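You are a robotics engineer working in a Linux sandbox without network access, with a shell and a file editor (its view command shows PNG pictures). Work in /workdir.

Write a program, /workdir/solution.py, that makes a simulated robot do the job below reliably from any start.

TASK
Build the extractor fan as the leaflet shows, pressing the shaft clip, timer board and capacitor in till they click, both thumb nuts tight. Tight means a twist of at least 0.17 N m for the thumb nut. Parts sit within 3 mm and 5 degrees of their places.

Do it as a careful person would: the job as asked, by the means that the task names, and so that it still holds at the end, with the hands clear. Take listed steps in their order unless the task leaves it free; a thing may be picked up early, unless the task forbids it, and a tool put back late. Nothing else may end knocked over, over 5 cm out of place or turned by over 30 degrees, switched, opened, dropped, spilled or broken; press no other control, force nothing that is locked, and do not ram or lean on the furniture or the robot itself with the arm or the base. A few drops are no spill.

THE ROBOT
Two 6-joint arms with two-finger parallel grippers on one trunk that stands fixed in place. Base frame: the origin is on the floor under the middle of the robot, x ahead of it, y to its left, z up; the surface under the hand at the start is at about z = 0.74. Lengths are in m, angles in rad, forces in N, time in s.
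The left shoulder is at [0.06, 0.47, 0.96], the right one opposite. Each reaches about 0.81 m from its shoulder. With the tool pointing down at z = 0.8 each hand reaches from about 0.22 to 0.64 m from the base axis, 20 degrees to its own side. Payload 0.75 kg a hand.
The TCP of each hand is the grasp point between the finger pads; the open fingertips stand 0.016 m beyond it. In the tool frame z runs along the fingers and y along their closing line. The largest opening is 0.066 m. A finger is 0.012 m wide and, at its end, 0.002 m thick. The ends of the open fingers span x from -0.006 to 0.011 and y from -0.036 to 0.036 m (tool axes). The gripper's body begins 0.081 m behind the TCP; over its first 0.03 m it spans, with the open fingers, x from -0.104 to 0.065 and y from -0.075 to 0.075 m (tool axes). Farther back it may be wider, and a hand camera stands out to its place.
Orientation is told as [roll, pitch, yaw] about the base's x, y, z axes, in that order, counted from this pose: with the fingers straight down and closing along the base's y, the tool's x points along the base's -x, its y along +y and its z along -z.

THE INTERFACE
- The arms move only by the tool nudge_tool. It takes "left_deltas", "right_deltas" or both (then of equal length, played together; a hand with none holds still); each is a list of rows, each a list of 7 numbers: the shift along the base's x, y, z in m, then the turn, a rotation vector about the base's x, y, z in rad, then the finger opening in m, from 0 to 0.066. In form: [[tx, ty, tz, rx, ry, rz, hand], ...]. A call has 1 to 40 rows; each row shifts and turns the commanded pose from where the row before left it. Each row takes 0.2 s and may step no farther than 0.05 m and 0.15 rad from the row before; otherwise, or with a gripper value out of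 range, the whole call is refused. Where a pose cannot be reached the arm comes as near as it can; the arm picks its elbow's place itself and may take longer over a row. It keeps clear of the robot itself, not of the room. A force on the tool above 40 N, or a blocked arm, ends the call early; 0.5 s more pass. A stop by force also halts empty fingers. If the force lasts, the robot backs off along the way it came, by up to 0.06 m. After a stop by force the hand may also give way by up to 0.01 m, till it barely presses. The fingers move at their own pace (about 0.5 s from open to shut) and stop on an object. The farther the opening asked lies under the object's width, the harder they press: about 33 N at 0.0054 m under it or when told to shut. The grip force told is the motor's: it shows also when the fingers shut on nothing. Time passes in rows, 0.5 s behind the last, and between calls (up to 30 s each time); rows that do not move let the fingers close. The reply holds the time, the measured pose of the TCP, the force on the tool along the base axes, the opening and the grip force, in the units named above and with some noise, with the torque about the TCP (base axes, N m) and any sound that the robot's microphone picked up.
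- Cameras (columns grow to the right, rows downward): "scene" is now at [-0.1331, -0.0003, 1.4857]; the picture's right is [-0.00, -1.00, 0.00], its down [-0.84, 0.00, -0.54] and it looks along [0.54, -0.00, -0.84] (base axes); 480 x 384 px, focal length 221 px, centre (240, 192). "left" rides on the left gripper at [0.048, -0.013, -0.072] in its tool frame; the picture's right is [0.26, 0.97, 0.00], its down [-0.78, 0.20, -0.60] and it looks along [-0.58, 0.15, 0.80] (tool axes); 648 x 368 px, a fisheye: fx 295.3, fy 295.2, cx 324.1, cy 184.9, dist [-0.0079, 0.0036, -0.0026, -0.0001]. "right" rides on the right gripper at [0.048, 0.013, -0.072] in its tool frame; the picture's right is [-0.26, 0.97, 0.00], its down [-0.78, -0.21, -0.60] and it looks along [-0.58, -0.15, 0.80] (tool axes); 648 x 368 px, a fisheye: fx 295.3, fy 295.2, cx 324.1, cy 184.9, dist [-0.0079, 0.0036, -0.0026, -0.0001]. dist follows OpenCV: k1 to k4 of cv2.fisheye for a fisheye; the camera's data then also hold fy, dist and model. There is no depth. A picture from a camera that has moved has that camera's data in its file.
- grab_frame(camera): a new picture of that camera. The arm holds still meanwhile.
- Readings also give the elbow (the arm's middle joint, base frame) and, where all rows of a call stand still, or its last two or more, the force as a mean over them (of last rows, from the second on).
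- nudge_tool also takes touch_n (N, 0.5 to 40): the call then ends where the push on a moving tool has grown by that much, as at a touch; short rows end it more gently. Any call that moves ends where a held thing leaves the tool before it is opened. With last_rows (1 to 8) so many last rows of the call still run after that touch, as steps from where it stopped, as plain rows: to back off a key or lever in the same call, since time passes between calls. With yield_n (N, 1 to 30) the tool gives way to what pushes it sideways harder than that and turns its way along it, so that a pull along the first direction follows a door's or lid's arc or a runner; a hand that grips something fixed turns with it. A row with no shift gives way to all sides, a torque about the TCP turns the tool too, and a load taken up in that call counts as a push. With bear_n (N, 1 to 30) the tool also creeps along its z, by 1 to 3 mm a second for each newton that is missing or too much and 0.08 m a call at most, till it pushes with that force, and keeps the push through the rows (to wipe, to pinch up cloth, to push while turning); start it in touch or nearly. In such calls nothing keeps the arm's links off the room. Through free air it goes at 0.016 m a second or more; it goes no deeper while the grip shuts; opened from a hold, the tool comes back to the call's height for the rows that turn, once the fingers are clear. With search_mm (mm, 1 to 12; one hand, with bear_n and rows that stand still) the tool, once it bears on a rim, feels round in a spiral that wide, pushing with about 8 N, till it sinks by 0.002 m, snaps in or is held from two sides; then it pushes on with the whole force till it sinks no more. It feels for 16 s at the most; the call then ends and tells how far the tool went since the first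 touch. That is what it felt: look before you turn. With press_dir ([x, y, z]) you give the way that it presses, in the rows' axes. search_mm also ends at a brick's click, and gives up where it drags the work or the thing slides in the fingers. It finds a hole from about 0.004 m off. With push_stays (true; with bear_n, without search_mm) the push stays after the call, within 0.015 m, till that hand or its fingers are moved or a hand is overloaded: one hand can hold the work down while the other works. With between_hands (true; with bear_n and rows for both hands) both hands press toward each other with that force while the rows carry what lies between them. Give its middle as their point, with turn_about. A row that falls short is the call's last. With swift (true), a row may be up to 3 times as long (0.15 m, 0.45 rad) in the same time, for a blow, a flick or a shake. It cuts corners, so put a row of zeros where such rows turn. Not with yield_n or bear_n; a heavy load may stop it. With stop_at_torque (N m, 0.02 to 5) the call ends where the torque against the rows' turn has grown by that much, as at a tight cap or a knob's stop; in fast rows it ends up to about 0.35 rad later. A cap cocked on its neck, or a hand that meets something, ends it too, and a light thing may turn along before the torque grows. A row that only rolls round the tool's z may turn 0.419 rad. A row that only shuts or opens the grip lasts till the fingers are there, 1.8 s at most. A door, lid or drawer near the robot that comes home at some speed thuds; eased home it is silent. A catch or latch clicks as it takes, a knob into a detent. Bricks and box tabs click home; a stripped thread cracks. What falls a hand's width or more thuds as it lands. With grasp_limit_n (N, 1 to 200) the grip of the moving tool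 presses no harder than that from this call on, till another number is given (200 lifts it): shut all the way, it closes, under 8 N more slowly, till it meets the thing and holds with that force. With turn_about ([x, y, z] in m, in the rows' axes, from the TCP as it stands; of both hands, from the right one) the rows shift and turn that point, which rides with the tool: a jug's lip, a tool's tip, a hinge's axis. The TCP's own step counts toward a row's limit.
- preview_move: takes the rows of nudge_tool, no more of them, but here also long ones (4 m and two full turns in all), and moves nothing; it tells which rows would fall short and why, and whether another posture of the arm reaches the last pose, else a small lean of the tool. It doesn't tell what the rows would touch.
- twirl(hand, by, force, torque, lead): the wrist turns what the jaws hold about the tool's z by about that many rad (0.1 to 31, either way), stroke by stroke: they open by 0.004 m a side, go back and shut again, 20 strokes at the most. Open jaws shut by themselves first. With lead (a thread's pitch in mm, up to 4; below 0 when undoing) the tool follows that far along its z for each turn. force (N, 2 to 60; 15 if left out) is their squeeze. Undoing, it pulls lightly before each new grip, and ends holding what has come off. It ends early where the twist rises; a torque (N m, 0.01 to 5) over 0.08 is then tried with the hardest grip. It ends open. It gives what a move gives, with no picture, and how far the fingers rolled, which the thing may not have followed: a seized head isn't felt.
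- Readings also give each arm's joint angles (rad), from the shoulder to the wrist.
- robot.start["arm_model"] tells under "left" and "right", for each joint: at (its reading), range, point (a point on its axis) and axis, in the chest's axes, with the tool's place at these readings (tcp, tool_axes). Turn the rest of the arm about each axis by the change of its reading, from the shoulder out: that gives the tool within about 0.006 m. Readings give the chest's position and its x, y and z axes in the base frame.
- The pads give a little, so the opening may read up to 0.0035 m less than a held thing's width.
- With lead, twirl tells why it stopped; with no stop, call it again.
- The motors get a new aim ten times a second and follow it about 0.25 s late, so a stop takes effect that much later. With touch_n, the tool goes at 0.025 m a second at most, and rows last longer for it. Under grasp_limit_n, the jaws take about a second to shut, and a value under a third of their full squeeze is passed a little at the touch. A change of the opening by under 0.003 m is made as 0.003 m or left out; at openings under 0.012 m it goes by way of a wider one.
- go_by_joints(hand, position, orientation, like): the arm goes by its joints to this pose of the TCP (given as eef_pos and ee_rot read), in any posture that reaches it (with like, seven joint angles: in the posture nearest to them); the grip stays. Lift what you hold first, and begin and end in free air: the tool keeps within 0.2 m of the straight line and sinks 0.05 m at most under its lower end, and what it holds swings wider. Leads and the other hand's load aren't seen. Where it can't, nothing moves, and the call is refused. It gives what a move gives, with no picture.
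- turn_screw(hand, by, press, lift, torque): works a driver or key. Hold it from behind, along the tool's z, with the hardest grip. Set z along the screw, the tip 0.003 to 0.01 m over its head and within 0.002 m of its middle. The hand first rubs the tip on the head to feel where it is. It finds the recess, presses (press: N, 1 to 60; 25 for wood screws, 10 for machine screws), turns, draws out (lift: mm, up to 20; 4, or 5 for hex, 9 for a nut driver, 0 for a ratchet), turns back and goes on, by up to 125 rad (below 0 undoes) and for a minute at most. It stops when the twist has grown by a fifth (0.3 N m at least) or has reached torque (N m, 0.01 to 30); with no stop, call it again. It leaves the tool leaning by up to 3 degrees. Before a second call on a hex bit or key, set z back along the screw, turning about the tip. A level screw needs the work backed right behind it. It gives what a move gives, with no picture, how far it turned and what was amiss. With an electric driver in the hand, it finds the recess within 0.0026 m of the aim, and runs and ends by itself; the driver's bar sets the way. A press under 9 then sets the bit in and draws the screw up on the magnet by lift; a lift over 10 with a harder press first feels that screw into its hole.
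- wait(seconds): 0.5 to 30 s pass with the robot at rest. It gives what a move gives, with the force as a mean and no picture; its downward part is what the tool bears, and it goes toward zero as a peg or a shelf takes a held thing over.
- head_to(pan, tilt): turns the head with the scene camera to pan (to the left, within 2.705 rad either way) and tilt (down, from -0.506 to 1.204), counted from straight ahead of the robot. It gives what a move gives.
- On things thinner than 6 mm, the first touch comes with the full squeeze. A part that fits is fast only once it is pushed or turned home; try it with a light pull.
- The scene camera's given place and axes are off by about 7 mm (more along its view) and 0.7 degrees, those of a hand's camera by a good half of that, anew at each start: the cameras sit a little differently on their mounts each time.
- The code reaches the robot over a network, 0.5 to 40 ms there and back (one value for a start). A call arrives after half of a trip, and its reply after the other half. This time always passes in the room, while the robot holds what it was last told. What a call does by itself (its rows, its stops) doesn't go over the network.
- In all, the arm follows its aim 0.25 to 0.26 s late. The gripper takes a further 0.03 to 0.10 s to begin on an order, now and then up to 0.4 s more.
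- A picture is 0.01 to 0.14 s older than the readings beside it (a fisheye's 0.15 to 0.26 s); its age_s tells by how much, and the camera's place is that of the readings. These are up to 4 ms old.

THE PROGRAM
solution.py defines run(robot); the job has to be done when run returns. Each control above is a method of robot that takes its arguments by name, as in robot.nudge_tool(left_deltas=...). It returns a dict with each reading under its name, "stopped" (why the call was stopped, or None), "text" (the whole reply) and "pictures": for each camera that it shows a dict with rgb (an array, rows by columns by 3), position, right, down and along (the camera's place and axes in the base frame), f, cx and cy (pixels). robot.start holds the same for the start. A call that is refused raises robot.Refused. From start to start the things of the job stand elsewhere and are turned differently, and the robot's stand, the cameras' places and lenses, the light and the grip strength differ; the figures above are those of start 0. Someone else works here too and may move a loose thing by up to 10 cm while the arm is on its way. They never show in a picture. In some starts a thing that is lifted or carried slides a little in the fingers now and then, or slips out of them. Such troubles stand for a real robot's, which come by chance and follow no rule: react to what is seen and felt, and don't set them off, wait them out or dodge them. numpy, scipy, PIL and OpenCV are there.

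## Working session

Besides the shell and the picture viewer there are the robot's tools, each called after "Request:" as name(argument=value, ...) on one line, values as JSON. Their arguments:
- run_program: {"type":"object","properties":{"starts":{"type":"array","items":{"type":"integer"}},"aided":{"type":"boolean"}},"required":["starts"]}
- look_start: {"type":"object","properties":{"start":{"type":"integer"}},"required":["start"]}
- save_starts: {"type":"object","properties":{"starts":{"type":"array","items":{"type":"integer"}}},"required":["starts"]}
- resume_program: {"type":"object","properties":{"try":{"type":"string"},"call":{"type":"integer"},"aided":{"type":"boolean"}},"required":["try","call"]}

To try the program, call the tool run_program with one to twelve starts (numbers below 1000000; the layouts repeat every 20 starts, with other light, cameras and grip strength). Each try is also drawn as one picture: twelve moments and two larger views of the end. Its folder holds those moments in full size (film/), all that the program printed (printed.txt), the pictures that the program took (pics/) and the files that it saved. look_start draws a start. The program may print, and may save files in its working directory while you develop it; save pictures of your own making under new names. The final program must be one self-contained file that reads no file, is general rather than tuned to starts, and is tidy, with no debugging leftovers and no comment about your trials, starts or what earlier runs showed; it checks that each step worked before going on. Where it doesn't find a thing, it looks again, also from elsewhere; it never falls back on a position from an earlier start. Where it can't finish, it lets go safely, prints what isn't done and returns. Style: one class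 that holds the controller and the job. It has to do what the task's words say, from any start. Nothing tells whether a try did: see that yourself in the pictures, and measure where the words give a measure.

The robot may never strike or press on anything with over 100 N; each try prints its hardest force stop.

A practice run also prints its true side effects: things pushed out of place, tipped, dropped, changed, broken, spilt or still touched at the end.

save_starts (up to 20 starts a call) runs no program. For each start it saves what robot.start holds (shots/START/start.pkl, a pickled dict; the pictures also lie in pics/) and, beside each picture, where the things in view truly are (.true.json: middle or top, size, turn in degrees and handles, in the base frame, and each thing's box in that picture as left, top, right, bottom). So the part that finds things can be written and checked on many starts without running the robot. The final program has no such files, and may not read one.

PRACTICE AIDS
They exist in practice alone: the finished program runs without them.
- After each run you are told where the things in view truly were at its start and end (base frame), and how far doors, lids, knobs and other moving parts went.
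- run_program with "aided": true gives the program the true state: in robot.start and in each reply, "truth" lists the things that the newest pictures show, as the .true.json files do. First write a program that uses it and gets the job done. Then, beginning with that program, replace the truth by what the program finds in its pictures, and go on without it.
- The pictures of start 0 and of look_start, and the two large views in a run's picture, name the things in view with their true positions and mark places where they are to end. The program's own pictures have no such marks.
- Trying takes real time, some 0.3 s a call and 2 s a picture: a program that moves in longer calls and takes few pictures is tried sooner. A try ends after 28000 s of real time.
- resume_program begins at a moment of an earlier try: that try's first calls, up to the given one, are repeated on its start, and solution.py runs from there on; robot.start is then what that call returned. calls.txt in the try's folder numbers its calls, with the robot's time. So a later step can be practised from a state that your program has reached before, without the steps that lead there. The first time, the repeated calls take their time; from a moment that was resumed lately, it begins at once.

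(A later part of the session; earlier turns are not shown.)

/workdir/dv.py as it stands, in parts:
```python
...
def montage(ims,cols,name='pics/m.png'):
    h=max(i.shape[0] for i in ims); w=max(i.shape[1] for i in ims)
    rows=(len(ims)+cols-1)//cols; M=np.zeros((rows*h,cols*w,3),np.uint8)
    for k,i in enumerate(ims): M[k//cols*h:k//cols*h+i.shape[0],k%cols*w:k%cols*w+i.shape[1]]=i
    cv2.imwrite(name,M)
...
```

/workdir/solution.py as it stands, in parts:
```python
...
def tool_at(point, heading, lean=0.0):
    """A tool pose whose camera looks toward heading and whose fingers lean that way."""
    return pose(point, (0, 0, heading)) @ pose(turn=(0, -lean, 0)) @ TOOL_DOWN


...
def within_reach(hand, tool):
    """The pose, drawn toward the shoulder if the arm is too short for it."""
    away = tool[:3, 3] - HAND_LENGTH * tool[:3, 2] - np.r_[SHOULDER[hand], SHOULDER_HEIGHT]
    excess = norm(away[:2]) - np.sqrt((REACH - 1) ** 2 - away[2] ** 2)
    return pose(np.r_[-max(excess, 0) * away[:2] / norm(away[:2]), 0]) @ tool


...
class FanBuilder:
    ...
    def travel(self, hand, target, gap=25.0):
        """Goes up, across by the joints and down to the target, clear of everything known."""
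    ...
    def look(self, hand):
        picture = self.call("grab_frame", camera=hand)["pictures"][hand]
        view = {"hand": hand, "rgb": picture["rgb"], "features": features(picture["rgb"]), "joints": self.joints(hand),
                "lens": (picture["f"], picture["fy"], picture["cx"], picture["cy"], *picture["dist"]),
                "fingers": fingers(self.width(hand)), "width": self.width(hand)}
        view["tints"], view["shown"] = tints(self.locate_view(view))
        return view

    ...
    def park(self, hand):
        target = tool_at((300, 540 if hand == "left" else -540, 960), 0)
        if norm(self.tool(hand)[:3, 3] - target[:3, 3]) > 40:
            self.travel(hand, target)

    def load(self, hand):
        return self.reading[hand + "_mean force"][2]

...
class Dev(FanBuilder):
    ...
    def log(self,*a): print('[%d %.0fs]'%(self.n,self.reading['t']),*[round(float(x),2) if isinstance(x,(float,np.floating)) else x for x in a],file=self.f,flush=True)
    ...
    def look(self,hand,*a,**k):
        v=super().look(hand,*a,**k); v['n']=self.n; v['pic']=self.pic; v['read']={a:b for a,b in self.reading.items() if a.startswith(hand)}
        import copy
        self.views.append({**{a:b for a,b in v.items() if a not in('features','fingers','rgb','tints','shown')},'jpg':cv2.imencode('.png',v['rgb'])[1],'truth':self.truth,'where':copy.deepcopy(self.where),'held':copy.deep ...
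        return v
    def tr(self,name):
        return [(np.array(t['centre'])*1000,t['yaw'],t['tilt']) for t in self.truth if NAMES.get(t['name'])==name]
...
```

```bash
cd /workdir && grep -n "SLOTS =" -A2 src/b_shapes.py; cat > dev/e77.py <<'EOF'
def experiment(b):
    c=b.tr('leaflet')[0][0]; b.log(c)
    b.park('right')
    for dy in (110,0,-90):
        T=within_reach('left',tool_at((c[0]-170,c[1]+dy,935),0,1.75))
        b.travel('left',T); v=b.look('left'); cv2.imwrite(f'leaf{dy}.png',v['rgb'][...,::-1]); b.log(v['camera'])
    for t in (0.62,):
        r=b.robot.head_to(pan=0.0,tilt=t); cv2.imwrite('head.png',b.robot.grab_frame(camera='scene')['pictures']['scene']['rgb'][...,::-1])
EOF
ls runs/004_start19 | head; python3 - <<'EOF'
import pickle
d=pickle.load(open('/workdir/runs/003_start18/log.pkl','rb')); print(type(d),len(d)); print(d[0].keys() if isinstance(d[0],dict) else [type(x) for x in d[0]])
EOF
sed -n 1,200p runs/003_start18/solution.py | tail -25; ls -la pics
```

```text
94:SLOTS = [(a, b, 9.5 * row) for a, b in ((-62, -24.3), (-20, 20), (24.3, 62)) for row in range(-6, 7)
95-         if a != -20 or abs(row) > 2]
96-FLAP_BORDER = [((22.7, 0, 2), (22.7, 0, 44)), ((22.7, 0, 44.5), (17.5, 0, 44.5)), ((15.7, 0, 46), (13.4, 0, 58)),
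calls.txt
film.png
log.pkl
printed.txt
solution.py
<class 'list'> 29
[<class 'str'>, <class 'dict'>, <class 'dict'>]
        n=int(max(1,np.ceil(np.linalg.norm(d)/step),np.ceil(np.linalg.norm(rv)/0.13)))
        rows=[list(d/n)+list(rv/n)+[s.w[h]]]*n+[[0]*6+[s.w[h]]]*still
        s.cmd[h]=[np.array(p,float),R]
        r=s.rec(s.r.nudge_tool(**{h+'_deltas':rows},**k),'go')
        print('go',h,np.array(p),'err',(s.pos(h)-p)*1000,np.degrees(Rot.from_matrix(s.R(h)@R.T).as_rotvec()),'F',r[h+'_ft_force'],r['stopped'],list(r['pictures']))
        return r
    def pic(s,c):
        r=s.rec(s.r.grab_frame(camera=c),'pic'); return r['pictures'][c]
    def save(s): pickle.dump(s.log,open('log.pkl','wb'))
def run(robot):
    b=B(robot)
    b.go('right',[0.33,-0.4,1.05],rpy2R([0,0,0]))
    r=b.go('left',[0.4,0.2,1.0],rpy2R([0,0,0]))
    print(r['text'])
    r=b.go('left',[0.6,0.15,0.98],rpy2R([0,-0.85,0]),still=2)
    print(r['text'])
    b.pic('left')
    n=np.array([-np.cos(0.45),0,np.sin(0.45)]); up=np.array([np.sin(0.45),0,np.cos(0.45)])
    for v in (0.24,0.15,0.07):
        for y in (0.30,0.2,0.1,0.0):
            p=np.array([0.735,y,0.74])+up*v+n*0.075
            b.go('left',p,rpy2R([0,-0.75,0]),still=2)
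            b.pic('left')
    b.pic('scene')
    b.save()
total 9876
drwxr-xr-x  2 agent agent    4096 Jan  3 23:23 .
drwxr-xr-x 15 agent agent    4096 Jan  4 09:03 ..
-rw-r--r--  1 agent agent 1533101 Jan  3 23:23 a.png
-rw-r--r--  1 agent agent 3147937 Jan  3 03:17 all_scene.png
-rw-r--r--  1 agent agent 1142793 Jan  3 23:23 b.png
-rw-r--r--  1 agent agent 1165547 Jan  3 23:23 c.png
-rw-r--r--  1 agent agent 1156044 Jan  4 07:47 m.png
-rw-r--r--  1 agent agent  736979 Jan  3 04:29 m1.png
-rw-r--r--  1 agent agent 1206733 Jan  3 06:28 m2.png
```

```bash
cd /workdir && python3 - <<'EOF'
import pickle,cv2,numpy as np
from dv import *
d=pickle.load(open('/workdir/runs/003_start18/log.pkl','rb'))
P=[]
for e in d:
    if e[0]=='pic':
        for x in e[1:]:
            p=x.get('pictures',x)
            if 'left' in p and isinstance(p['left'],dict) and 'rgb' in p['left']: P.append(p['left']['rgb'])
print(len(P))
montage([np.asarray(p)[::-1,::-1,::-1] for p in P[1:13]],3)
EOF
```

```text
13
```

View /workdir/pics/m.png

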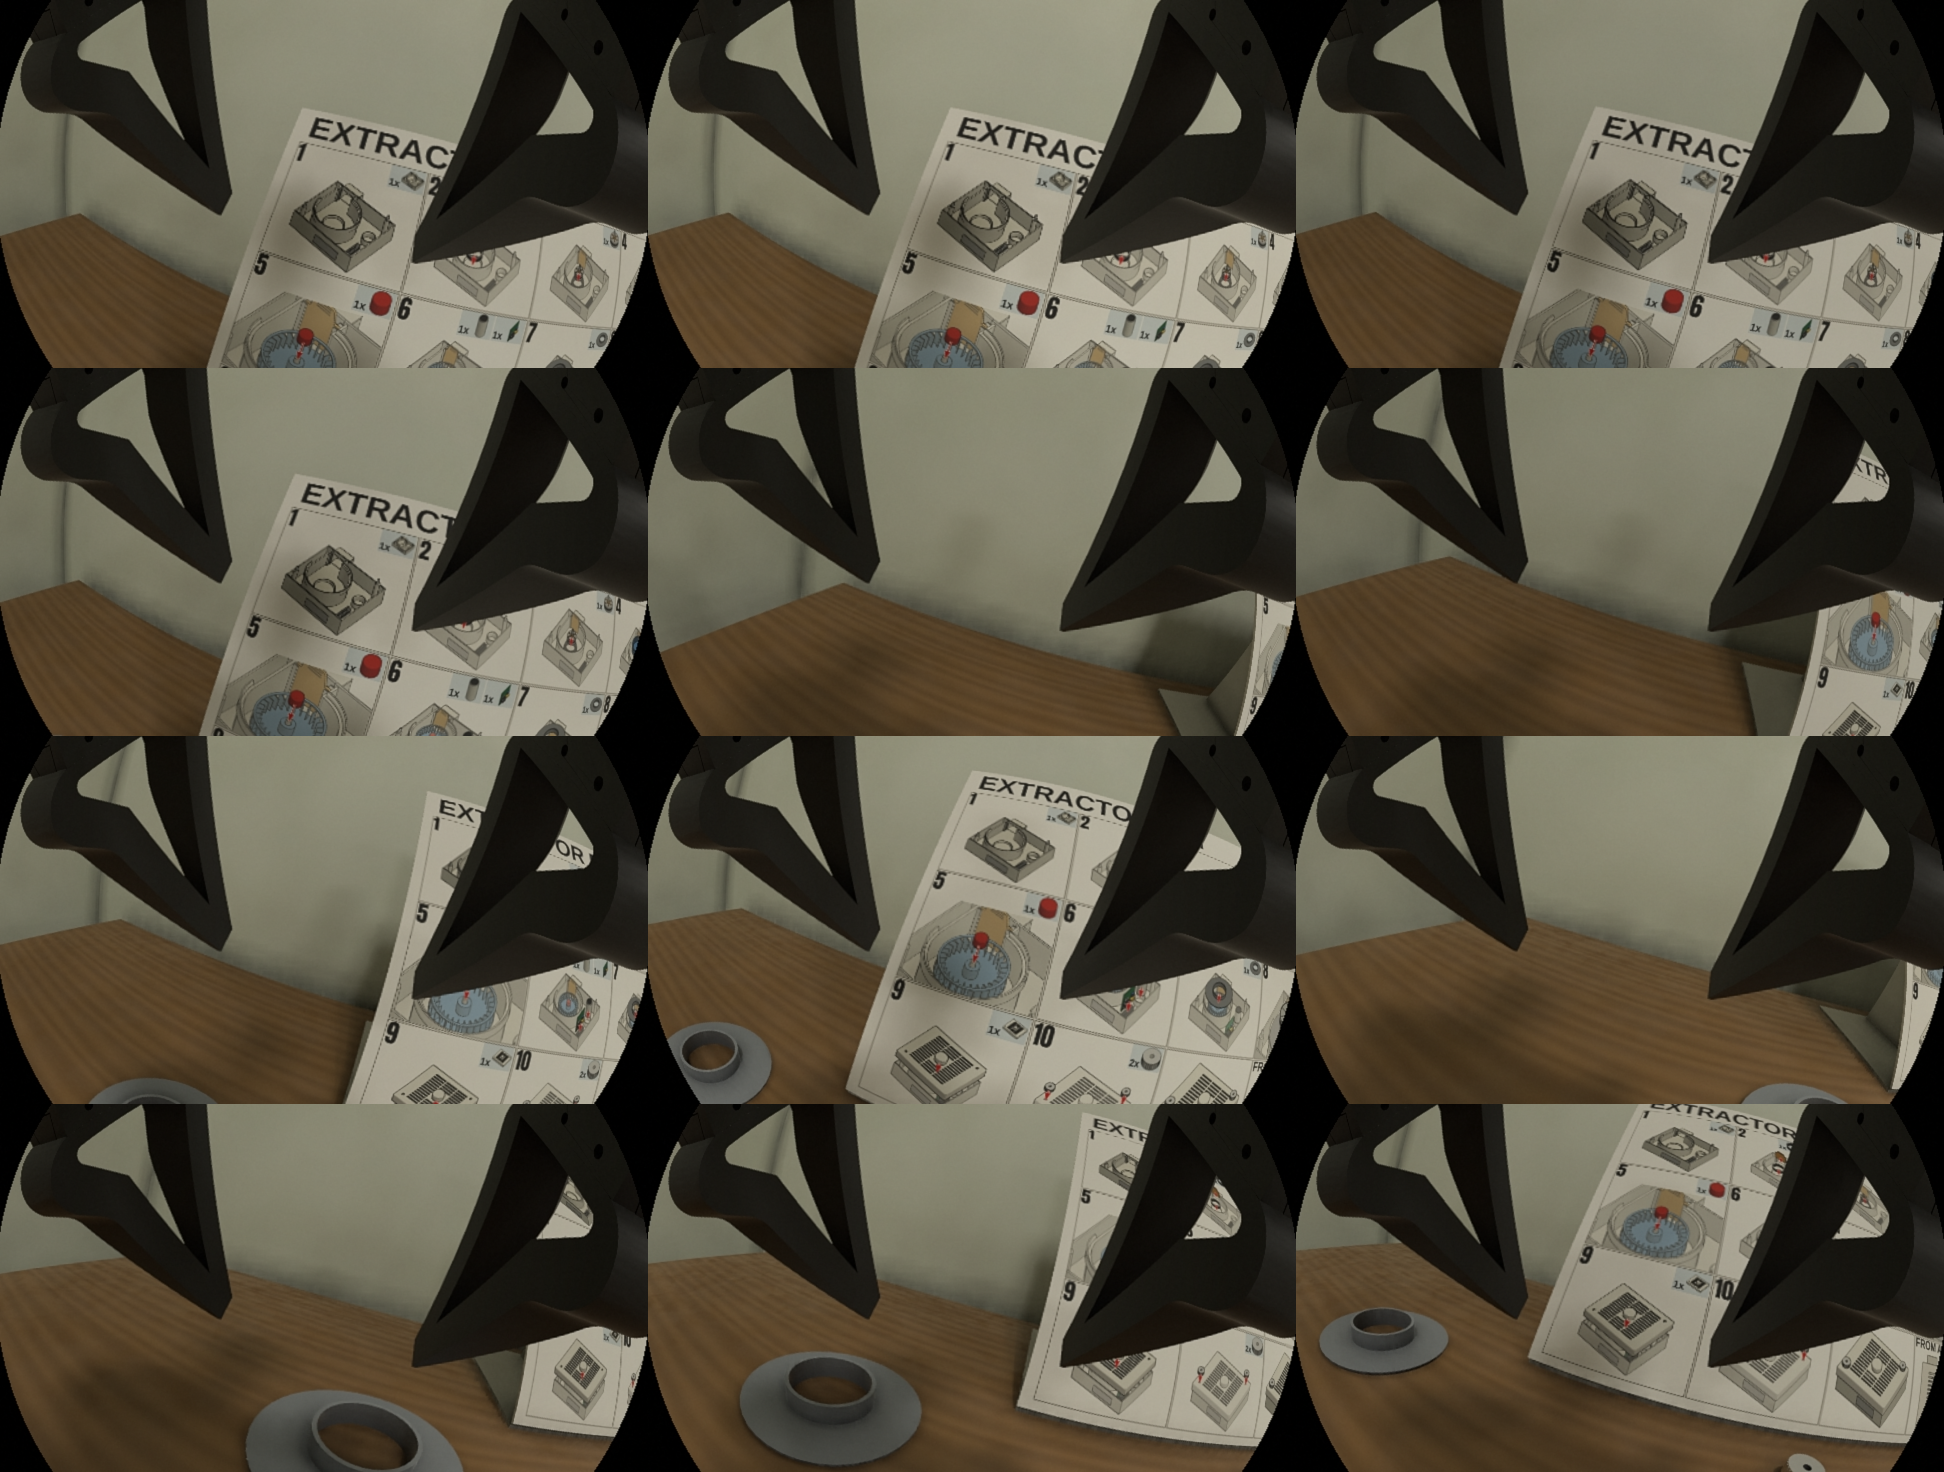

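```bash
cd /workdir && python3 - <<'EOF'
import pickle,cv2,numpy as np
from dv import *
d=pickle.load(open('/workdir/runs/004_start19/log.pkl','rb'))
P=[]
for e in d:
    if e[0]=='pic':
        for x in e[1:]:
            p=x.get('pictures',x)
            for h in ('left','right'):
                if h in p and isinstance(p[h],dict) and 'rgb' in p[h]: P.append(p[h])
print(len(P),[(i,round(p['along'][0],1),round(p['position'][1],2)) for i,p in enumerate(P) if p['along'][0]>0.4])
Q=[p for p in P if p['along'][0]>0.6]
montage([np.asarray(p['rgb'])[::-1,::-1,::-1] for p in Q[:9]],3)
EOF
```

```text
52 [(0, np.float64(1.0), np.float64(0.24)), (1, np.float64(0.9), np.float64(0.37)), (2, np.float64(0.9), np.float64(0.28)), (3, np.float64(0.9), np.float64(0.18)), (4, np.float64(0.9), np.float64(0.09)), (5, np.float64(0.9), np.float64(0.09)), (6, np.float64(0.9), np.float64(0.19)), (7, np.float64(1.0), np.float64(0.29)), (8, np.float64(1.0), np.float64(0.38)), (9, np.float64(1.0), np.float64(0.38)), (10, np.float64(1.0), np.float64(0.29)), (11, np.float64(1.0), np.float64(0.19)), (12, np.float64(1.0), np.float64(0.1)), (13, np.float64(0.6), np.float64(0.15)), (14, np.float64(0.6), np.float64(0.15)), (27, np.float64(0.6), np.float64(0.43)), (28, np.float64(0.9), np.float64(0.44)), (29, np.float64(0.9), np.float64(0.17)), (30, np.float64(0.6), np.float64(0.32)), (31, np.float64(0.9), np.float64(0.33)), (32, np.float64(0.6), np.float64(0.47)), (33, np.float64(0.9), np.float64(0.47)), (34, np.float64(0.5), np.float64(0.16)), (35, np.float64(0.8), np.float64(0.18)), (36, np.float64(0.6), np.float64(-0.06)), (37, np.float64(0.7), np.float64(-0.07)), (38, np.float64(0.9), np.float64(-0.01)), (40, np.float64(0.8), np.float64(-0.08)), (41, np.float64(0.5), np.float64(-0.15)), (42, np.float64(0.7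), np.float64(-0.17)), (43, np.float64(0.9), np.float64(-0.11)), (45, np.float64(0.7), np.float64(-0.17)), (46, np.float64(0.7), np.float64(-0.29)), (47, np.float64(0.9), np.float64(-0.3)), (48, np.float64(0.8), np.float64(-0.23)), (49, np.float64(0.7), np.float64(-0.34)), (50, np.float64(1.0), np.float64(-0.3)), (51, np.float64(0.9), np.float64(-0.14))]
```

View /workdir/pics/m.png

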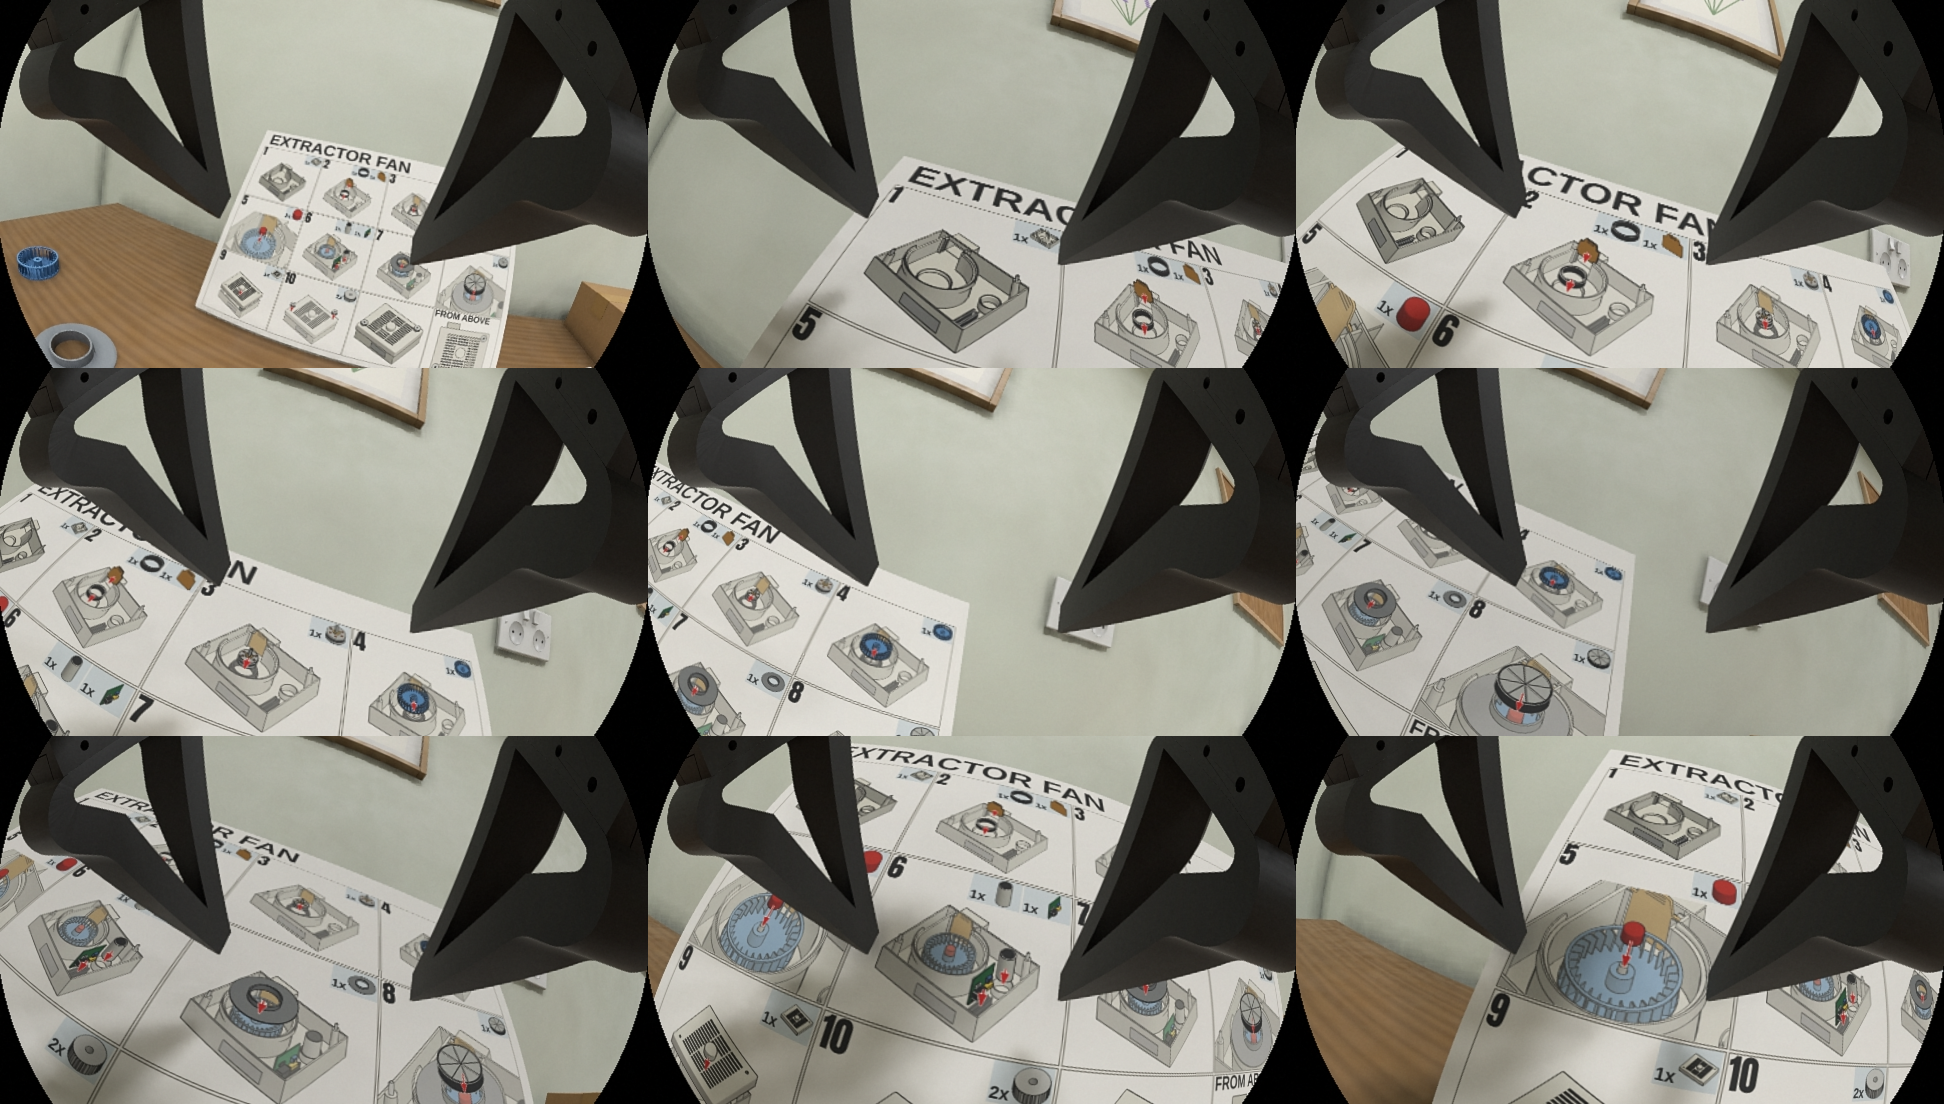

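```bash
cd /workdir && python3 - <<'EOF'
import cv2,numpy as np
m=cv2.imread('pics/m.png')
a=cv2.resize(m[900:1104,160:580],None,fx=3,fy=3,interpolation=cv2.INTER_CUBIC)
b=cv2.resize(m[860:1064,860:1080],None,fx=3,fy=3,interpolation=cv2.INTER_CUBIC)
cv2.imwrite('pics/m1.png',np.hstack([a,b]))
EOF
```

```text
(no output)
```

View /workdir/pics/m1.png

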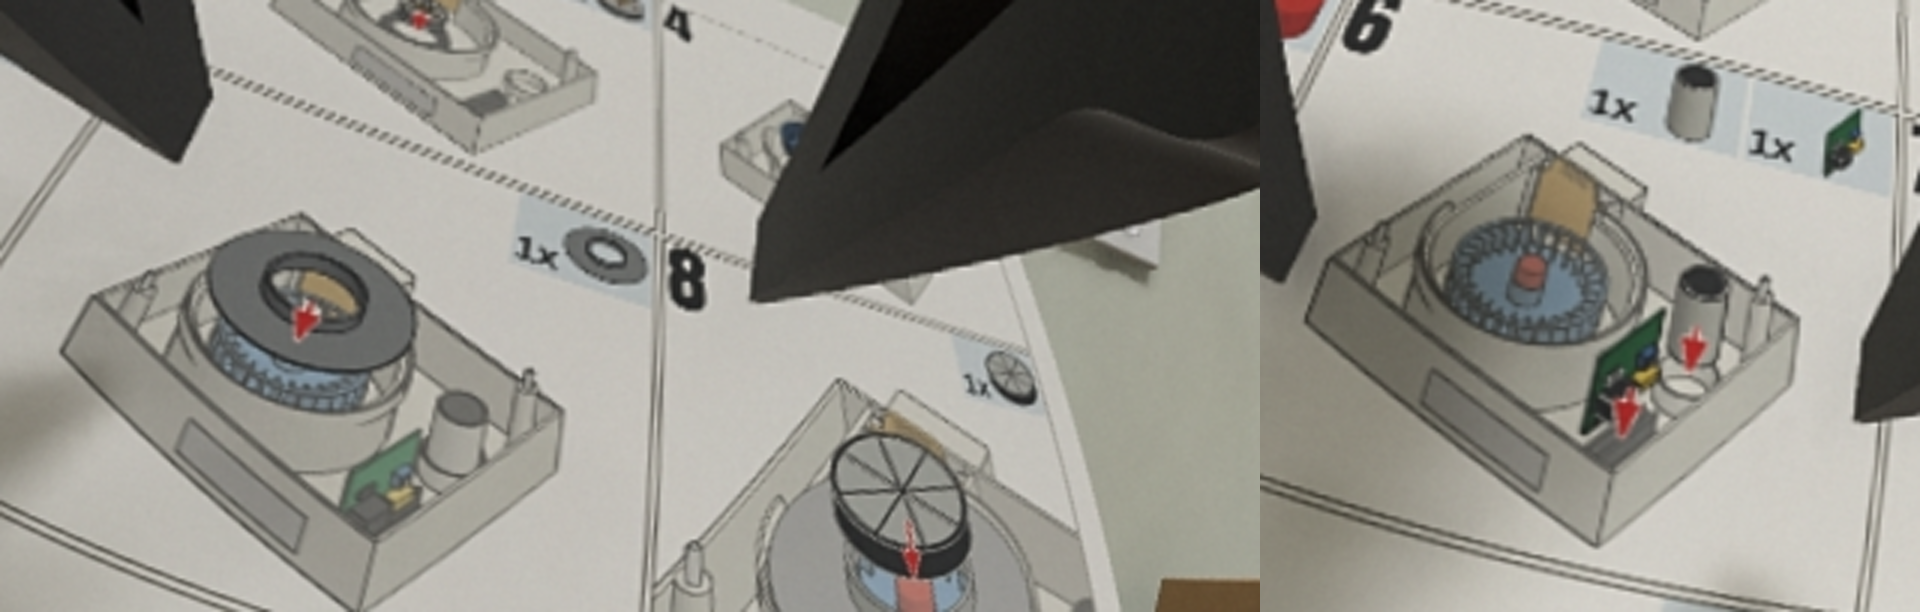

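```bash
cd /workdir && df -h . | tail -1; du -sh runs; tail -c 300 solution.py
```

```text
/dev/vda        252G   11G   71G  13% /
7.5G	runs
             b.truth=v['truth']
                for n in b.where:
                    if b.tr(kind_of(n)): T[n]=min([(round(norm(apply(b.where[n],footprint(n).mean(0))[:2]-c[:2]))) for c,_,_ in b.tr(kind_of(n))]+[T.get(n,999)])
            b.log('errors',T)
    b.persist=p
    b.build()

STATE=None
```

Request:
run_program(starts=[1011,1016,1017,1020,1021,1022,1023,1024,1026,1029,1035,1038], aided=true)

```text
start 1011: the program ran to its end; ended at 2089 s after 1267 calls; force stops 0; side effects: none; picture: runs/058_start1011/film.png
truly, at the start (base frame, m): fan housing middle [0.517, 0.221, 0.782], turned 15.0 degrees; draught flap middle [0.413, -0.159, 0.781], turned -96.0 degrees; rubber motor mount middle [0.284, -0.043, 0.748], turned -161.0 degrees; fan motor middle [0.335, 0.144, 0.763], turned 82.0 degrees; blue impeller middle [0.32, 0.239, 0.75], turned -100.0 degrees; grey inlet ring middle [0.303, 0.423, 0.747], turned -72.0 degrees; round lint filter middle [0.331, -0.239, 0.747], turned -49.0 degrees; grille cover middle [0.602, -0.212, 0.76], turned -95.0 degrees; red shaft clip middle [0.49, 0.034, 0.746], turned -142.0 degrees; timer board middle [0.454, -0.163, 0.779], turned 174.0 degrees; capacitor middle [0.641, -0.027, 0.752], turned 98.0 degrees; thumb nut middle [0.521, 0.362, 0.747], turned 23.0 degrees; thumb nut middle [0.549, 0.487, 0.747], turned 101.0 degrees; small slotted holder middle [0.435, -0.161, 0.756], turned -96.0 degrees
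truly, at the end (base frame, m): fan housing middle [0.336, -0.026, 0.782], turned -166.0 degrees; draught flap middle [0.395, -0.065, 0.775], turned -166.0 degrees; grey inlet ring middle [0.354, -0.009, 0.797], turned -118.0 degrees; round lint filter middle [0.354, -0.009, 0.8], turned -35.0 degrees; grille cover middle [0.333, -0.015, 0.806], turned -166.0 degrees; timer board middle [0.261, 0.003, 0.775], turned -166.0 degrees; thumb nut middle [0.392, 0.061, 0.819], turned -125.0 degrees; thumb nut middle [0.274, -0.091, 0.819], turned -78.0 degrees
The fan is built.

start 1016: the program ran to its end; ended at 2021 s after 1213 calls; force stops 0; side effects: none; picture: runs/058_start1016/film.png
truly, at the start (base frame, m): fan housing middle [0.354, 0.134, 0.782], turned 88.0 degrees; draught flap middle [0.433, -0.056, 0.781], turned -101.0 degrees; rubber motor mount middle [0.323, -0.045, 0.748], turned 155.0 degrees; fan motor middle [0.358, 0.362, 0.763], turned -85.0 degrees; blue impeller middle [0.345, 0.48, 0.75], turned 0.0 degrees; grey inlet ring middle [0.503, 0.365, 0.747], turned -22.0 degrees; round lint filter middle [0.468, -0.245, 0.747], turned 0.0 degrees; grille cover middle [0.609, -0.123, 0.76], turned 88.0 degrees; red shaft clip middle [0.579, 0.484, 0.746], turned 155.0 degrees; timer board middle [0.474, -0.064, 0.779], turned 169.0 degrees; capacitor middle [0.503, 0.101, 0.752], turned 170.0 degrees; thumb nut middle [0.514, 0.248, 0.747], turned 5.0 degrees; small slotted holder middle [0.456, -0.061, 0.756], turned -101.0 degrees
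truly, at the end (base frame, m): fan housing middle [0.323, 0.063, 0.782], turned -107.0 degrees; draught flap middle [0.387, 0.094, 0.775], turned -107.0 degrees; grey inlet ring middle [0.319, 0.087, 0.797], turned -70.0 degrees; round lint filter middle [0.319, 0.087, 0.8], turned 57.0 degrees; grille cover middle [0.312, 0.066, 0.806], turned 73.0 degrees; timer board middle [0.26, 0.014, 0.775], turned -107.0 degrees; thumb nut middle [0.347, -0.023, 0.819], turned -150.0 degrees; thumb nut middle [0.277, 0.155, 0.819], turned -66.0 degrees
The fan is built.

start 1017: the program ran to its end; ended at 2276 s after 1394 calls; force stops 0; side effects: none; picture: runs/058_start1017/film.png
truly, at the start (base frame, m): fan housing middle [0.392, 0.028, 0.782], turned -178.0 degrees; draught flap middle [0.436, -0.19, 0.781], turned -90.0 degrees; rubber motor mount middle [0.639, 0.146, 0.748], turned -142.0 degrees; fan motor middle [0.531, 0.002, 0.763], turned 146.0 degrees; blue impeller middle [0.412, 0.196, 0.75], turned 67.0 degrees; grey inlet ring middle [0.739, 0.34, 0.747], turned -62.0 degrees; round lint filter middle [0.364, -0.426, 0.747], turned 33.0 degrees; grille cover middle [0.627, -0.229, 0.76], turned 112.0 degrees; red shaft clip middle [0.342, 0.362, 0.746], turned 6.0 degrees; timer board middle [0.478, -0.19, 0.779], turned -180.0 degrees; capacitor middle [0.371, -0.289, 0.752], turned 141.0 degrees; thumb nut middle [0.575, 0.233, 0.747], turned 150.0 degrees; thumb nut middle [0.412, 0.393, 0.747], turned 3.0 degrees; small slotted holder middle [0.459, -0.19, 0.756], turned -90.0 degrees
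truly, at the end (base frame, m): fan housing middle [0.386, 0.031, 0.782], turned 179.0 degrees; draught flap middle [0.434, -0.022, 0.775], turned 179.0 degrees; grey inlet ring middle [0.408, 0.043, 0.797], turned 134.0 degrees; grille cover middle [0.386, 0.043, 0.806], turned 179.0 degrees; timer board middle [0.321, 0.078, 0.775], turned 179.0 degrees; thumb nut middle [0.31, -0.016, 0.819], turned 19.0 degrees; thumb nut middle [0.462, 0.102, 0.819], turned -76.0 degrees; small slotted holder middle [0.457, -0.19, 0.756], turned -90.0 degrees
The fan is built.

start 1020: the program ran to its end; ended at 258 s after 110 calls; force stops 0; side effects: none; picture: runs/058_start1020/film.png
truly, at the start (base frame, m): fan housing middle [0.628, 0.126, 0.782], turned 81.0 degrees; draught flap middle [0.514, -0.051, 0.781], turned -96.0 degrees; rubber motor mount middle [0.423, 0.221, 0.748], turned -94.0 degrees; fan motor middle [0.38, 0.08, 0.763], turned 76.0 degrees; blue impeller middle [0.449, 0.456, 0.75], turned -55.0 degrees; grey inlet ring middle [0.617, 0.58, 0.747], turned -163.0 degrees; round lint filter middle [0.344, -0.171, 0.747], turned 98.0 degrees; grille cover middle [0.612, -0.231, 0.76], turned -12.0 degrees; red shaft clip middle [0.434, 0.374, 0.746], turned -164.0 degrees; timer board middle [0.555, -0.055, 0.779], turned 174.0 degrees; capacitor middle [0.43, -0.06, 0.752], turned 105.0 degrees; thumb nut middle [0.507, 0.338, 0.747], turned -108.0 degrees; thumb nut middle [0.453, 0.126, 0.747], turned 91.0 degrees; small slotted holder middle [0.536, -0.053, 0.756], turned -96.0 degrees
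truly, at the end (base frame, m): fan housing middle [0.613, 0.142, 0.782], turned 84.0 degrees; draught flap middle [0.514, -0.051, 0.781], turned -96.0 degrees; rubber motor mount middle [0.423, 0.221, 0.748], turned -94.0 degrees; fan motor middle [0.357, 0.21, 0.763], turned 76.0 degrees; blue impeller middle [0.449, 0.456, 0.75], turned -55.0 degrees; grey inlet ring middle [0.617, 0.58, 0.747], turned -163.0 degrees; round lint filter middle [0.344, -0.171, 0.747], turned 98.0 degrees; grille cover middle [0.612, -0.231, 0.76], turned -12.0 degrees; timer board middle [0.555, -0.055, 0.779], turned 174.0 degrees; capacitor middle [0.43, -0.06, 0.752], turned 105.0 degrees; thumb nut middle [0.507, 0.338, 0.747], turned -108.0 degrees; thumb nut middle [0.453, 0.126, 0.747], turned 91.0 degrees
Stopped: there is no place for the housing at which the hands can fit every part. Not done: placing the housing, fitting the mount, fitting the flap, fitting the motor, fitting the impeller, fitting the clip, fitting the board, fitting the capacitor, fitting the ring, fitting the filter, fitting the cover, fitting the nut 1, fitting the nut 2, getting both nuts tight.

start 1021: the program ran to its end; ended at 2040 s after 1190 calls; force stops 0; side effects: none; picture: runs/058_start1021/film.png
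truly, at the start (base frame, m): fan housing middle [0.401, 0.12, 0.782], turned -175.0 degrees; draught flap middle [0.393, -0.191, 0.781], turned -95.0 degrees; rubber motor mount middle [0.499, 0.345, 0.748], turned -124.0 degrees; fan motor middle [0.4, 0.259, 0.763], turned -134.0 degrees; blue impeller middle [0.552, 0.454, 0.75], turned 95.0 degrees; grey inlet ring middle [0.642, 0.314, 0.747], turned -145.0 degrees; round lint filter middle [0.374, -0.336, 0.747], turned 148.0 degrees; grille cover middle [0.719, -0.295, 0.76], turned 7.0 degrees; red shaft clip middle [0.588, 0.073, 0.746], turned -47.0 degrees; timer board middle [0.435, -0.194, 0.779], turned 175.0 degrees; capacitor middle [0.443, -0.021, 0.752], turned 121.0 degrees; thumb nut middle [0.58, -0.006, 0.747], turned 18.0 degrees; thumb nut middle [0.618, -0.062, 0.747], turned -153.0 degrees; small slotted holder middle [0.416, -0.193, 0.756], turned -95.0 degrees
truly, at the end (base frame, m): fan housing middle [0.328, 0.056, 0.782], turned -123.0 degrees; draught flap middle [0.399, 0.068, 0.775], turned -123.0 degrees; grey inlet ring middle [0.331, 0.082, 0.797], turned 168.0 degrees; round lint filter middle [0.331, 0.082, 0.8], turned -73.0 degrees; grille cover middle [0.319, 0.062, 0.806], turned 57.0 degrees; timer board middle [0.254, 0.026, 0.775], turned -123.0 degrees; thumb nut middle [0.309, 0.158, 0.819], turned -24.0 degrees; thumb nut middle [0.328, -0.033, 0.819], turned -152.0 degrees; small slotted holder middle [0.417, -0.193, 0.756], turned -96.0 degrees
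The fan is built.

start 1022: the program ran to its end; ended at 2131 s after 1282 calls; force stops 0; side effects: none; picture: runs/058_start1022/film.png
truly, at the start (base frame, m): fan housing middle [0.569, 0.069, 0.782], turned 173.0 degrees; draught flap middle [0.328, -0.082, 0.781], turned -80.0 degrees; rubber motor mount middle [0.421, 0.555, 0.748], turned -167.0 degrees; fan motor middle [0.346, 0.06, 0.763], turned -62.0 degrees; blue impeller middle [0.474, 0.274, 0.75], turned -14.0 degrees; grey inlet ring middle [0.623, 0.284, 0.747], turned -105.0 degrees; round lint filter middle [0.467, -0.237, 0.747], turned 7.0 degrees; grille cover middle [0.608, -0.149, 0.76], turned 92.0 degrees; red shaft clip middle [0.341, 0.226, 0.746], turned 76.0 degrees; timer board middle [0.369, -0.075, 0.779], turned -170.0 degrees; capacitor middle [0.469, -0.134, 0.752], turned 127.0 degrees; thumb nut middle [0.455, 0.368, 0.747], turned -41.0 degrees; thumb nut middle [0.361, 0.391, 0.747], turned 2.0 degrees; small slotted holder middle [0.351, -0.078, 0.756], turned -80.0 degrees
truly, at the end (base frame, m): fan housing middle [0.332, 0.102, 0.782], turned -13.0 degrees; grey inlet ring middle [0.308, 0.096, 0.797], turned -148.0 degrees; round lint filter middle [0.308, 0.096, 0.8], turned 24.0 degrees; grille cover middle [0.329, 0.09, 0.806], turned 167.0 degrees; capacitor middle [0.394, 0.102, 0.771], turned 36.0 degrees; thumb nut middle [0.416, 0.132, 0.819], turned 179.0 degrees; thumb nut middle [0.243, 0.049, 0.819], turned 168.0 degrees
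The fan is built.

start 1023: the program ran to its end; ended at 2134 s after 1317 calls; force stops 0; side effects: none; picture: runs/058_start1023/film.png
truly, at the start (base frame, m): fan housing middle [0.544, 0.019, 0.782], turned 1.0 degrees; draught flap middle [0.443, -0.133, 0.781], turned -110.0 degrees; rubber motor mount middle [0.649, 0.166, 0.748], turned 73.0 degrees; fan motor middle [0.428, 0.225, 0.763], turned -176.0 degrees; blue impeller middle [0.475, 0.511, 0.75], turned 50.0 degrees; grey inlet ring middle [0.708, 0.339, 0.747], turned -125.0 degrees; round lint filter middle [0.271, -0.177, 0.747], turned -128.0 degrees; grille cover middle [0.558, -0.356, 0.76], turned -76.0 degrees; red shaft clip middle [0.312, 0.255, 0.746], turned -174.0 degrees; timer board middle [0.483, -0.147, 0.779], turned 160.0 degrees; capacitor middle [0.312, -0.318, 0.752], turned -105.0 degrees; thumb nut middle [0.49, 0.174, 0.747], turned 31.0 degrees; thumb nut middle [0.546, 0.326, 0.747], turned -94.0 degrees; small slotted holder middle [0.465, -0.14, 0.756], turned -110.0 degrees
truly, at the end (base frame, m): fan housing middle [0.324, 0.011, 0.782], turned -124.0 degrees; draught flap middle [0.395, 0.023, 0.775], turned -124.0 degrees; grey inlet ring middle [0.327, 0.037, 0.797], turned -143.0 degrees; round lint filter middle [0.327, 0.037, 0.8], turned 10.0 degrees; grille cover middle [0.315, 0.018, 0.806], turned 56.0 degrees; timer board middle [0.25, -0.018, 0.775], turned -123.0 degrees; thumb nut middle [0.323, -0.078, 0.819], turned 92.0 degrees; thumb nut middle [0.306, 0.113, 0.819], turned 133.0 degrees
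The fan is built.

start 1024: the program ran to its end; ended at 2478 s after 1495 calls; force stops 0; side effects: none; picture: runs/058_start1024/film.png
truly, at the start (base frame, m): fan housing middle [0.468, 0.135, 0.782], turned -99.0 degrees; draught flap middle [0.444, -0.093, 0.781], turned -80.0 degrees; rubber motor mount middle [0.562, 0.4, 0.748], turned -88.0 degrees; fan motor middle [0.444, 0.346, 0.763], turned -174.0 degrees; blue impeller middle [0.36, 0.479, 0.75], turned -27.0 degrees; grey inlet ring middle [0.67, 0.18, 0.747], turned -167.0 degrees; round lint filter middle [0.367, -0.24, 0.747], turned -122.0 degrees; grille cover middle [0.636, -0.203, 0.76], turned 81.0 degrees; red shaft clip middle [0.602, 0.072, 0.746], turned -177.0 degrees; timer board middle [0.485, -0.085, 0.779], turned -170.0 degrees; capacitor middle [0.621, -0.04, 0.752], turned 24.0 degrees; thumb nut middle [0.484, 0.0, 0.747], turned -145.0 degrees; thumb nut middle [0.471, 0.433, 0.747], turned 31.0 degrees; small slotted holder middle [0.466, -0.088, 0.756], turned -80.0 degrees
truly, at the end (base frame, m): fan housing middle [0.307, 0.044, 0.782], turned -171.0 degrees; grey inlet ring middle [0.328, 0.058, 0.797], turned 128.0 degrees; round lint filter middle [0.328, 0.059, 0.8], turned -173.0 degrees; grille cover middle [0.306, 0.055, 0.806], turned -171.0 degrees; timer board middle [0.236, 0.079, 0.775], turned -171.0 degrees; thumb nut middle [0.371, 0.126, 0.819], turned 82.0 degrees; thumb nut middle [0.24, -0.015, 0.819], turned 114.0 degrees
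The fan is built.

start 1026: the program ran to its end; ended at 2388 s after 1436 calls; force stops 0; side effects: none; picture: runs/058_start1026/film.png
truly, at the start (base frame, m): fan housing middle [0.567, 0.04, 0.782], turned 171.0 degrees; draught flap middle [0.361, -0.107, 0.781], turned -80.0 degrees; rubber motor mount middle [0.411, 0.171, 0.748], turned -71.0 degrees; fan motor middle [0.412, -0.002, 0.763], turned -32.0 degrees; blue impeller middle [0.582, 0.301, 0.75], turned 109.0 degrees; grey inlet ring middle [0.404, 0.286, 0.747], turned -178.0 degrees; round lint filter middle [0.365, -0.203, 0.747], turned 11.0 degrees; grille cover middle [0.678, -0.242, 0.76], turned -91.0 degrees; red shaft clip middle [0.708, 0.18, 0.746], turned -160.0 degrees; timer board middle [0.402, -0.099, 0.779], turned -170.0 degrees; capacitor middle [0.413, -0.285, 0.752], turned -10.0 degrees; thumb nut middle [0.455, 0.427, 0.747], turned -128.0 degrees; small slotted holder middle [0.384, -0.103, 0.756], turned -80.0 degrees
truly, at the end (base frame, m): fan housing middle [0.296, 0.082, 0.782], turned 74.0 degrees; grey inlet ring middle [0.302, 0.058, 0.797], turned 137.0 degrees; round lint filter middle [0.302, 0.059, 0.8], turned 12.0 degrees; grille cover middle [0.308, 0.078, 0.806], turned -106.0 degrees; thumb nut middle [0.27, 0.167, 0.819], turned 13.0 degrees; thumb nut middle [0.344, -0.01, 0.819], turned -74.0 degrees
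The fan is built.

start 1029: the program ran to its end; ended at 2008 s after 1193 calls; force stops 0; side effects: none; picture: runs/058_start1029/film.png
truly, at the start (base frame, m): fan housing middle [0.549, 0.06, 0.782], turned -93.0 degrees; draught flap middle [0.492, -0.111, 0.781], turned -97.0 degrees; rubber motor mount middle [0.377, 0.158, 0.748], turned -21.0 degrees; fan motor middle [0.346, 0.273, 0.763], turned 63.0 degrees; blue impeller middle [0.332, 0.399, 0.75], turned -13.0 degrees; grey inlet ring middle [0.6, 0.423, 0.747], turned 115.0 degrees; round lint filter middle [0.37, -0.05, 0.747], turned 127.0 degrees; grille cover middle [0.701, -0.212, 0.76], turned 156.0 degrees; red shaft clip middle [0.536, 0.279, 0.746], turned -71.0 degrees; timer board middle [0.533, -0.116, 0.779], turned 173.0 degrees; capacitor middle [0.521, -0.339, 0.752], turned -31.0 degrees; thumb nut middle [0.348, 0.068, 0.747], turned 84.0 degrees; thumb nut middle [0.432, 0.357, 0.747], turned 178.0 degrees; small slotted holder middle [0.514, -0.114, 0.756], turned -97.0 degrees
truly, at the end (base frame, m): fan housing middle [0.323, -0.07, 0.782], turned -92.0 degrees; draught flap middle [0.378, -0.023, 0.775], turned -92.0 degrees; grey inlet ring middle [0.312, -0.048, 0.797], turned 39.0 degrees; round lint filter middle [0.312, -0.048, 0.8], turned 97.0 degrees; grille cover middle [0.312, -0.069, 0.806], turned 88.0 degrees; timer board middle [0.276, -0.134, 0.775], turned -92.0 degrees; thumb nut middle [0.255, 0.008, 0.819], turned 44.0 degrees
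The fan is built.

start 1035: the program ran to its end; ended at 2087 s after 1239 calls; force stops 0; side effects: none; picture: runs/058_start1035/film.png
truly, at the start (base frame, m): fan housing middle [0.512, 0.198, 0.782], turned -90.0 degrees; draught flap middle [0.391, -0.032, 0.781], turned -73.0 degrees; rubber motor mount middle [0.698, 0.439, 0.748], turned -79.0 degrees; fan motor middle [0.39, 0.196, 0.763], turned 177.0 degrees; blue impeller middle [0.388, 0.39, 0.75], turned 55.0 degrees; grey inlet ring middle [0.592, 0.374, 0.747], turned -84.0 degrees; round lint filter middle [0.525, -0.29, 0.747], turned -61.0 degrees; grille cover middle [0.598, -0.14, 0.76], turned -3.0 degrees; timer board middle [0.431, -0.02, 0.779], turned -163.0 degrees; capacitor middle [0.587, 0.006, 0.752], turned 180.0 degrees; thumb nut middle [0.354, 0.476, 0.747], turned 136.0 degrees; small slotted holder middle [0.413, -0.025, 0.756], turned -73.0 degrees
truly, at the end (base frame, m): fan housing middle [0.317, 0.097, 0.782], turned 26.0 degrees; grey inlet ring middle [0.303, 0.077, 0.797], turned -134.0 degrees; round lint filter middle [0.303, 0.077, 0.8], turned -6.0 degrees; grille cover middle [0.322, 0.087, 0.806], turned 25.0 degrees; capacitor middle [0.365, 0.136, 0.771], turned -90.0 degrees; thumb nut middle [0.281, 0.0, 0.819], turned -19.0 degrees; thumb nut middle [0.364, 0.173, 0.819], turned 91.0 degrees
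The fan is built.

start 1038: the program ran to its end; ended at 2117 s after 1272 calls; force stops 0; side effects: none; picture: runs/058_start1038/film.png
truly, at the start (base frame, m): fan housing middle [0.527, 0.113, 0.782], turned -90.0 degrees; draught flap middle [0.361, -0.102, 0.781], turned -65.0 degrees; rubber motor mount middle [0.279, 0.444, 0.748], turned -168.0 degrees; fan motor middle [0.576, 0.285, 0.763], turned 44.0 degrees; blue impeller middle [0.479, 0.315, 0.75], turned -141.0 degrees; grey inlet ring middle [0.693, 0.443, 0.747], turned -50.0 degrees; round lint filter middle [0.293, -0.283, 0.747], turned -23.0 degrees; grille cover middle [0.605, -0.231, 0.76], turned -177.0 degrees; red shaft clip middle [0.412, 0.004, 0.746], turned 76.0 degrees; timer board middle [0.398, -0.084, 0.779], turned -155.0 degrees; capacitor middle [0.601, -0.04, 0.752], turned -165.0 degrees; thumb nut middle [0.697, 0.162, 0.747], turned -121.0 degrees; thumb nut middle [0.355, 0.104, 0.747], turned 144.0 degrees; small slotted holder middle [0.381, -0.092, 0.756], turned -65.0 degrees
truly, at the end (base frame, m): fan housing middle [0.318, 0.084, 0.782], turned -120.0 degrees; draught flap middle [0.388, 0.1, 0.775], turned -120.0 degrees; grey inlet ring middle [0.319, 0.109, 0.797], turned -109.0 degrees; round lint filter middle [0.319, 0.109, 0.8], turned -98.0 degrees; grille cover middle [0.309, 0.09, 0.806], turned -120.0 degrees; timer board middle [0.246, 0.05, 0.775], turned -120.0 degrees; thumb nut middle [0.323, -0.005, 0.819], turned 33.0 degrees; thumb nut middle [0.294, 0.185, 0.819], turned 71.0 degrees
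The fan is built.
```

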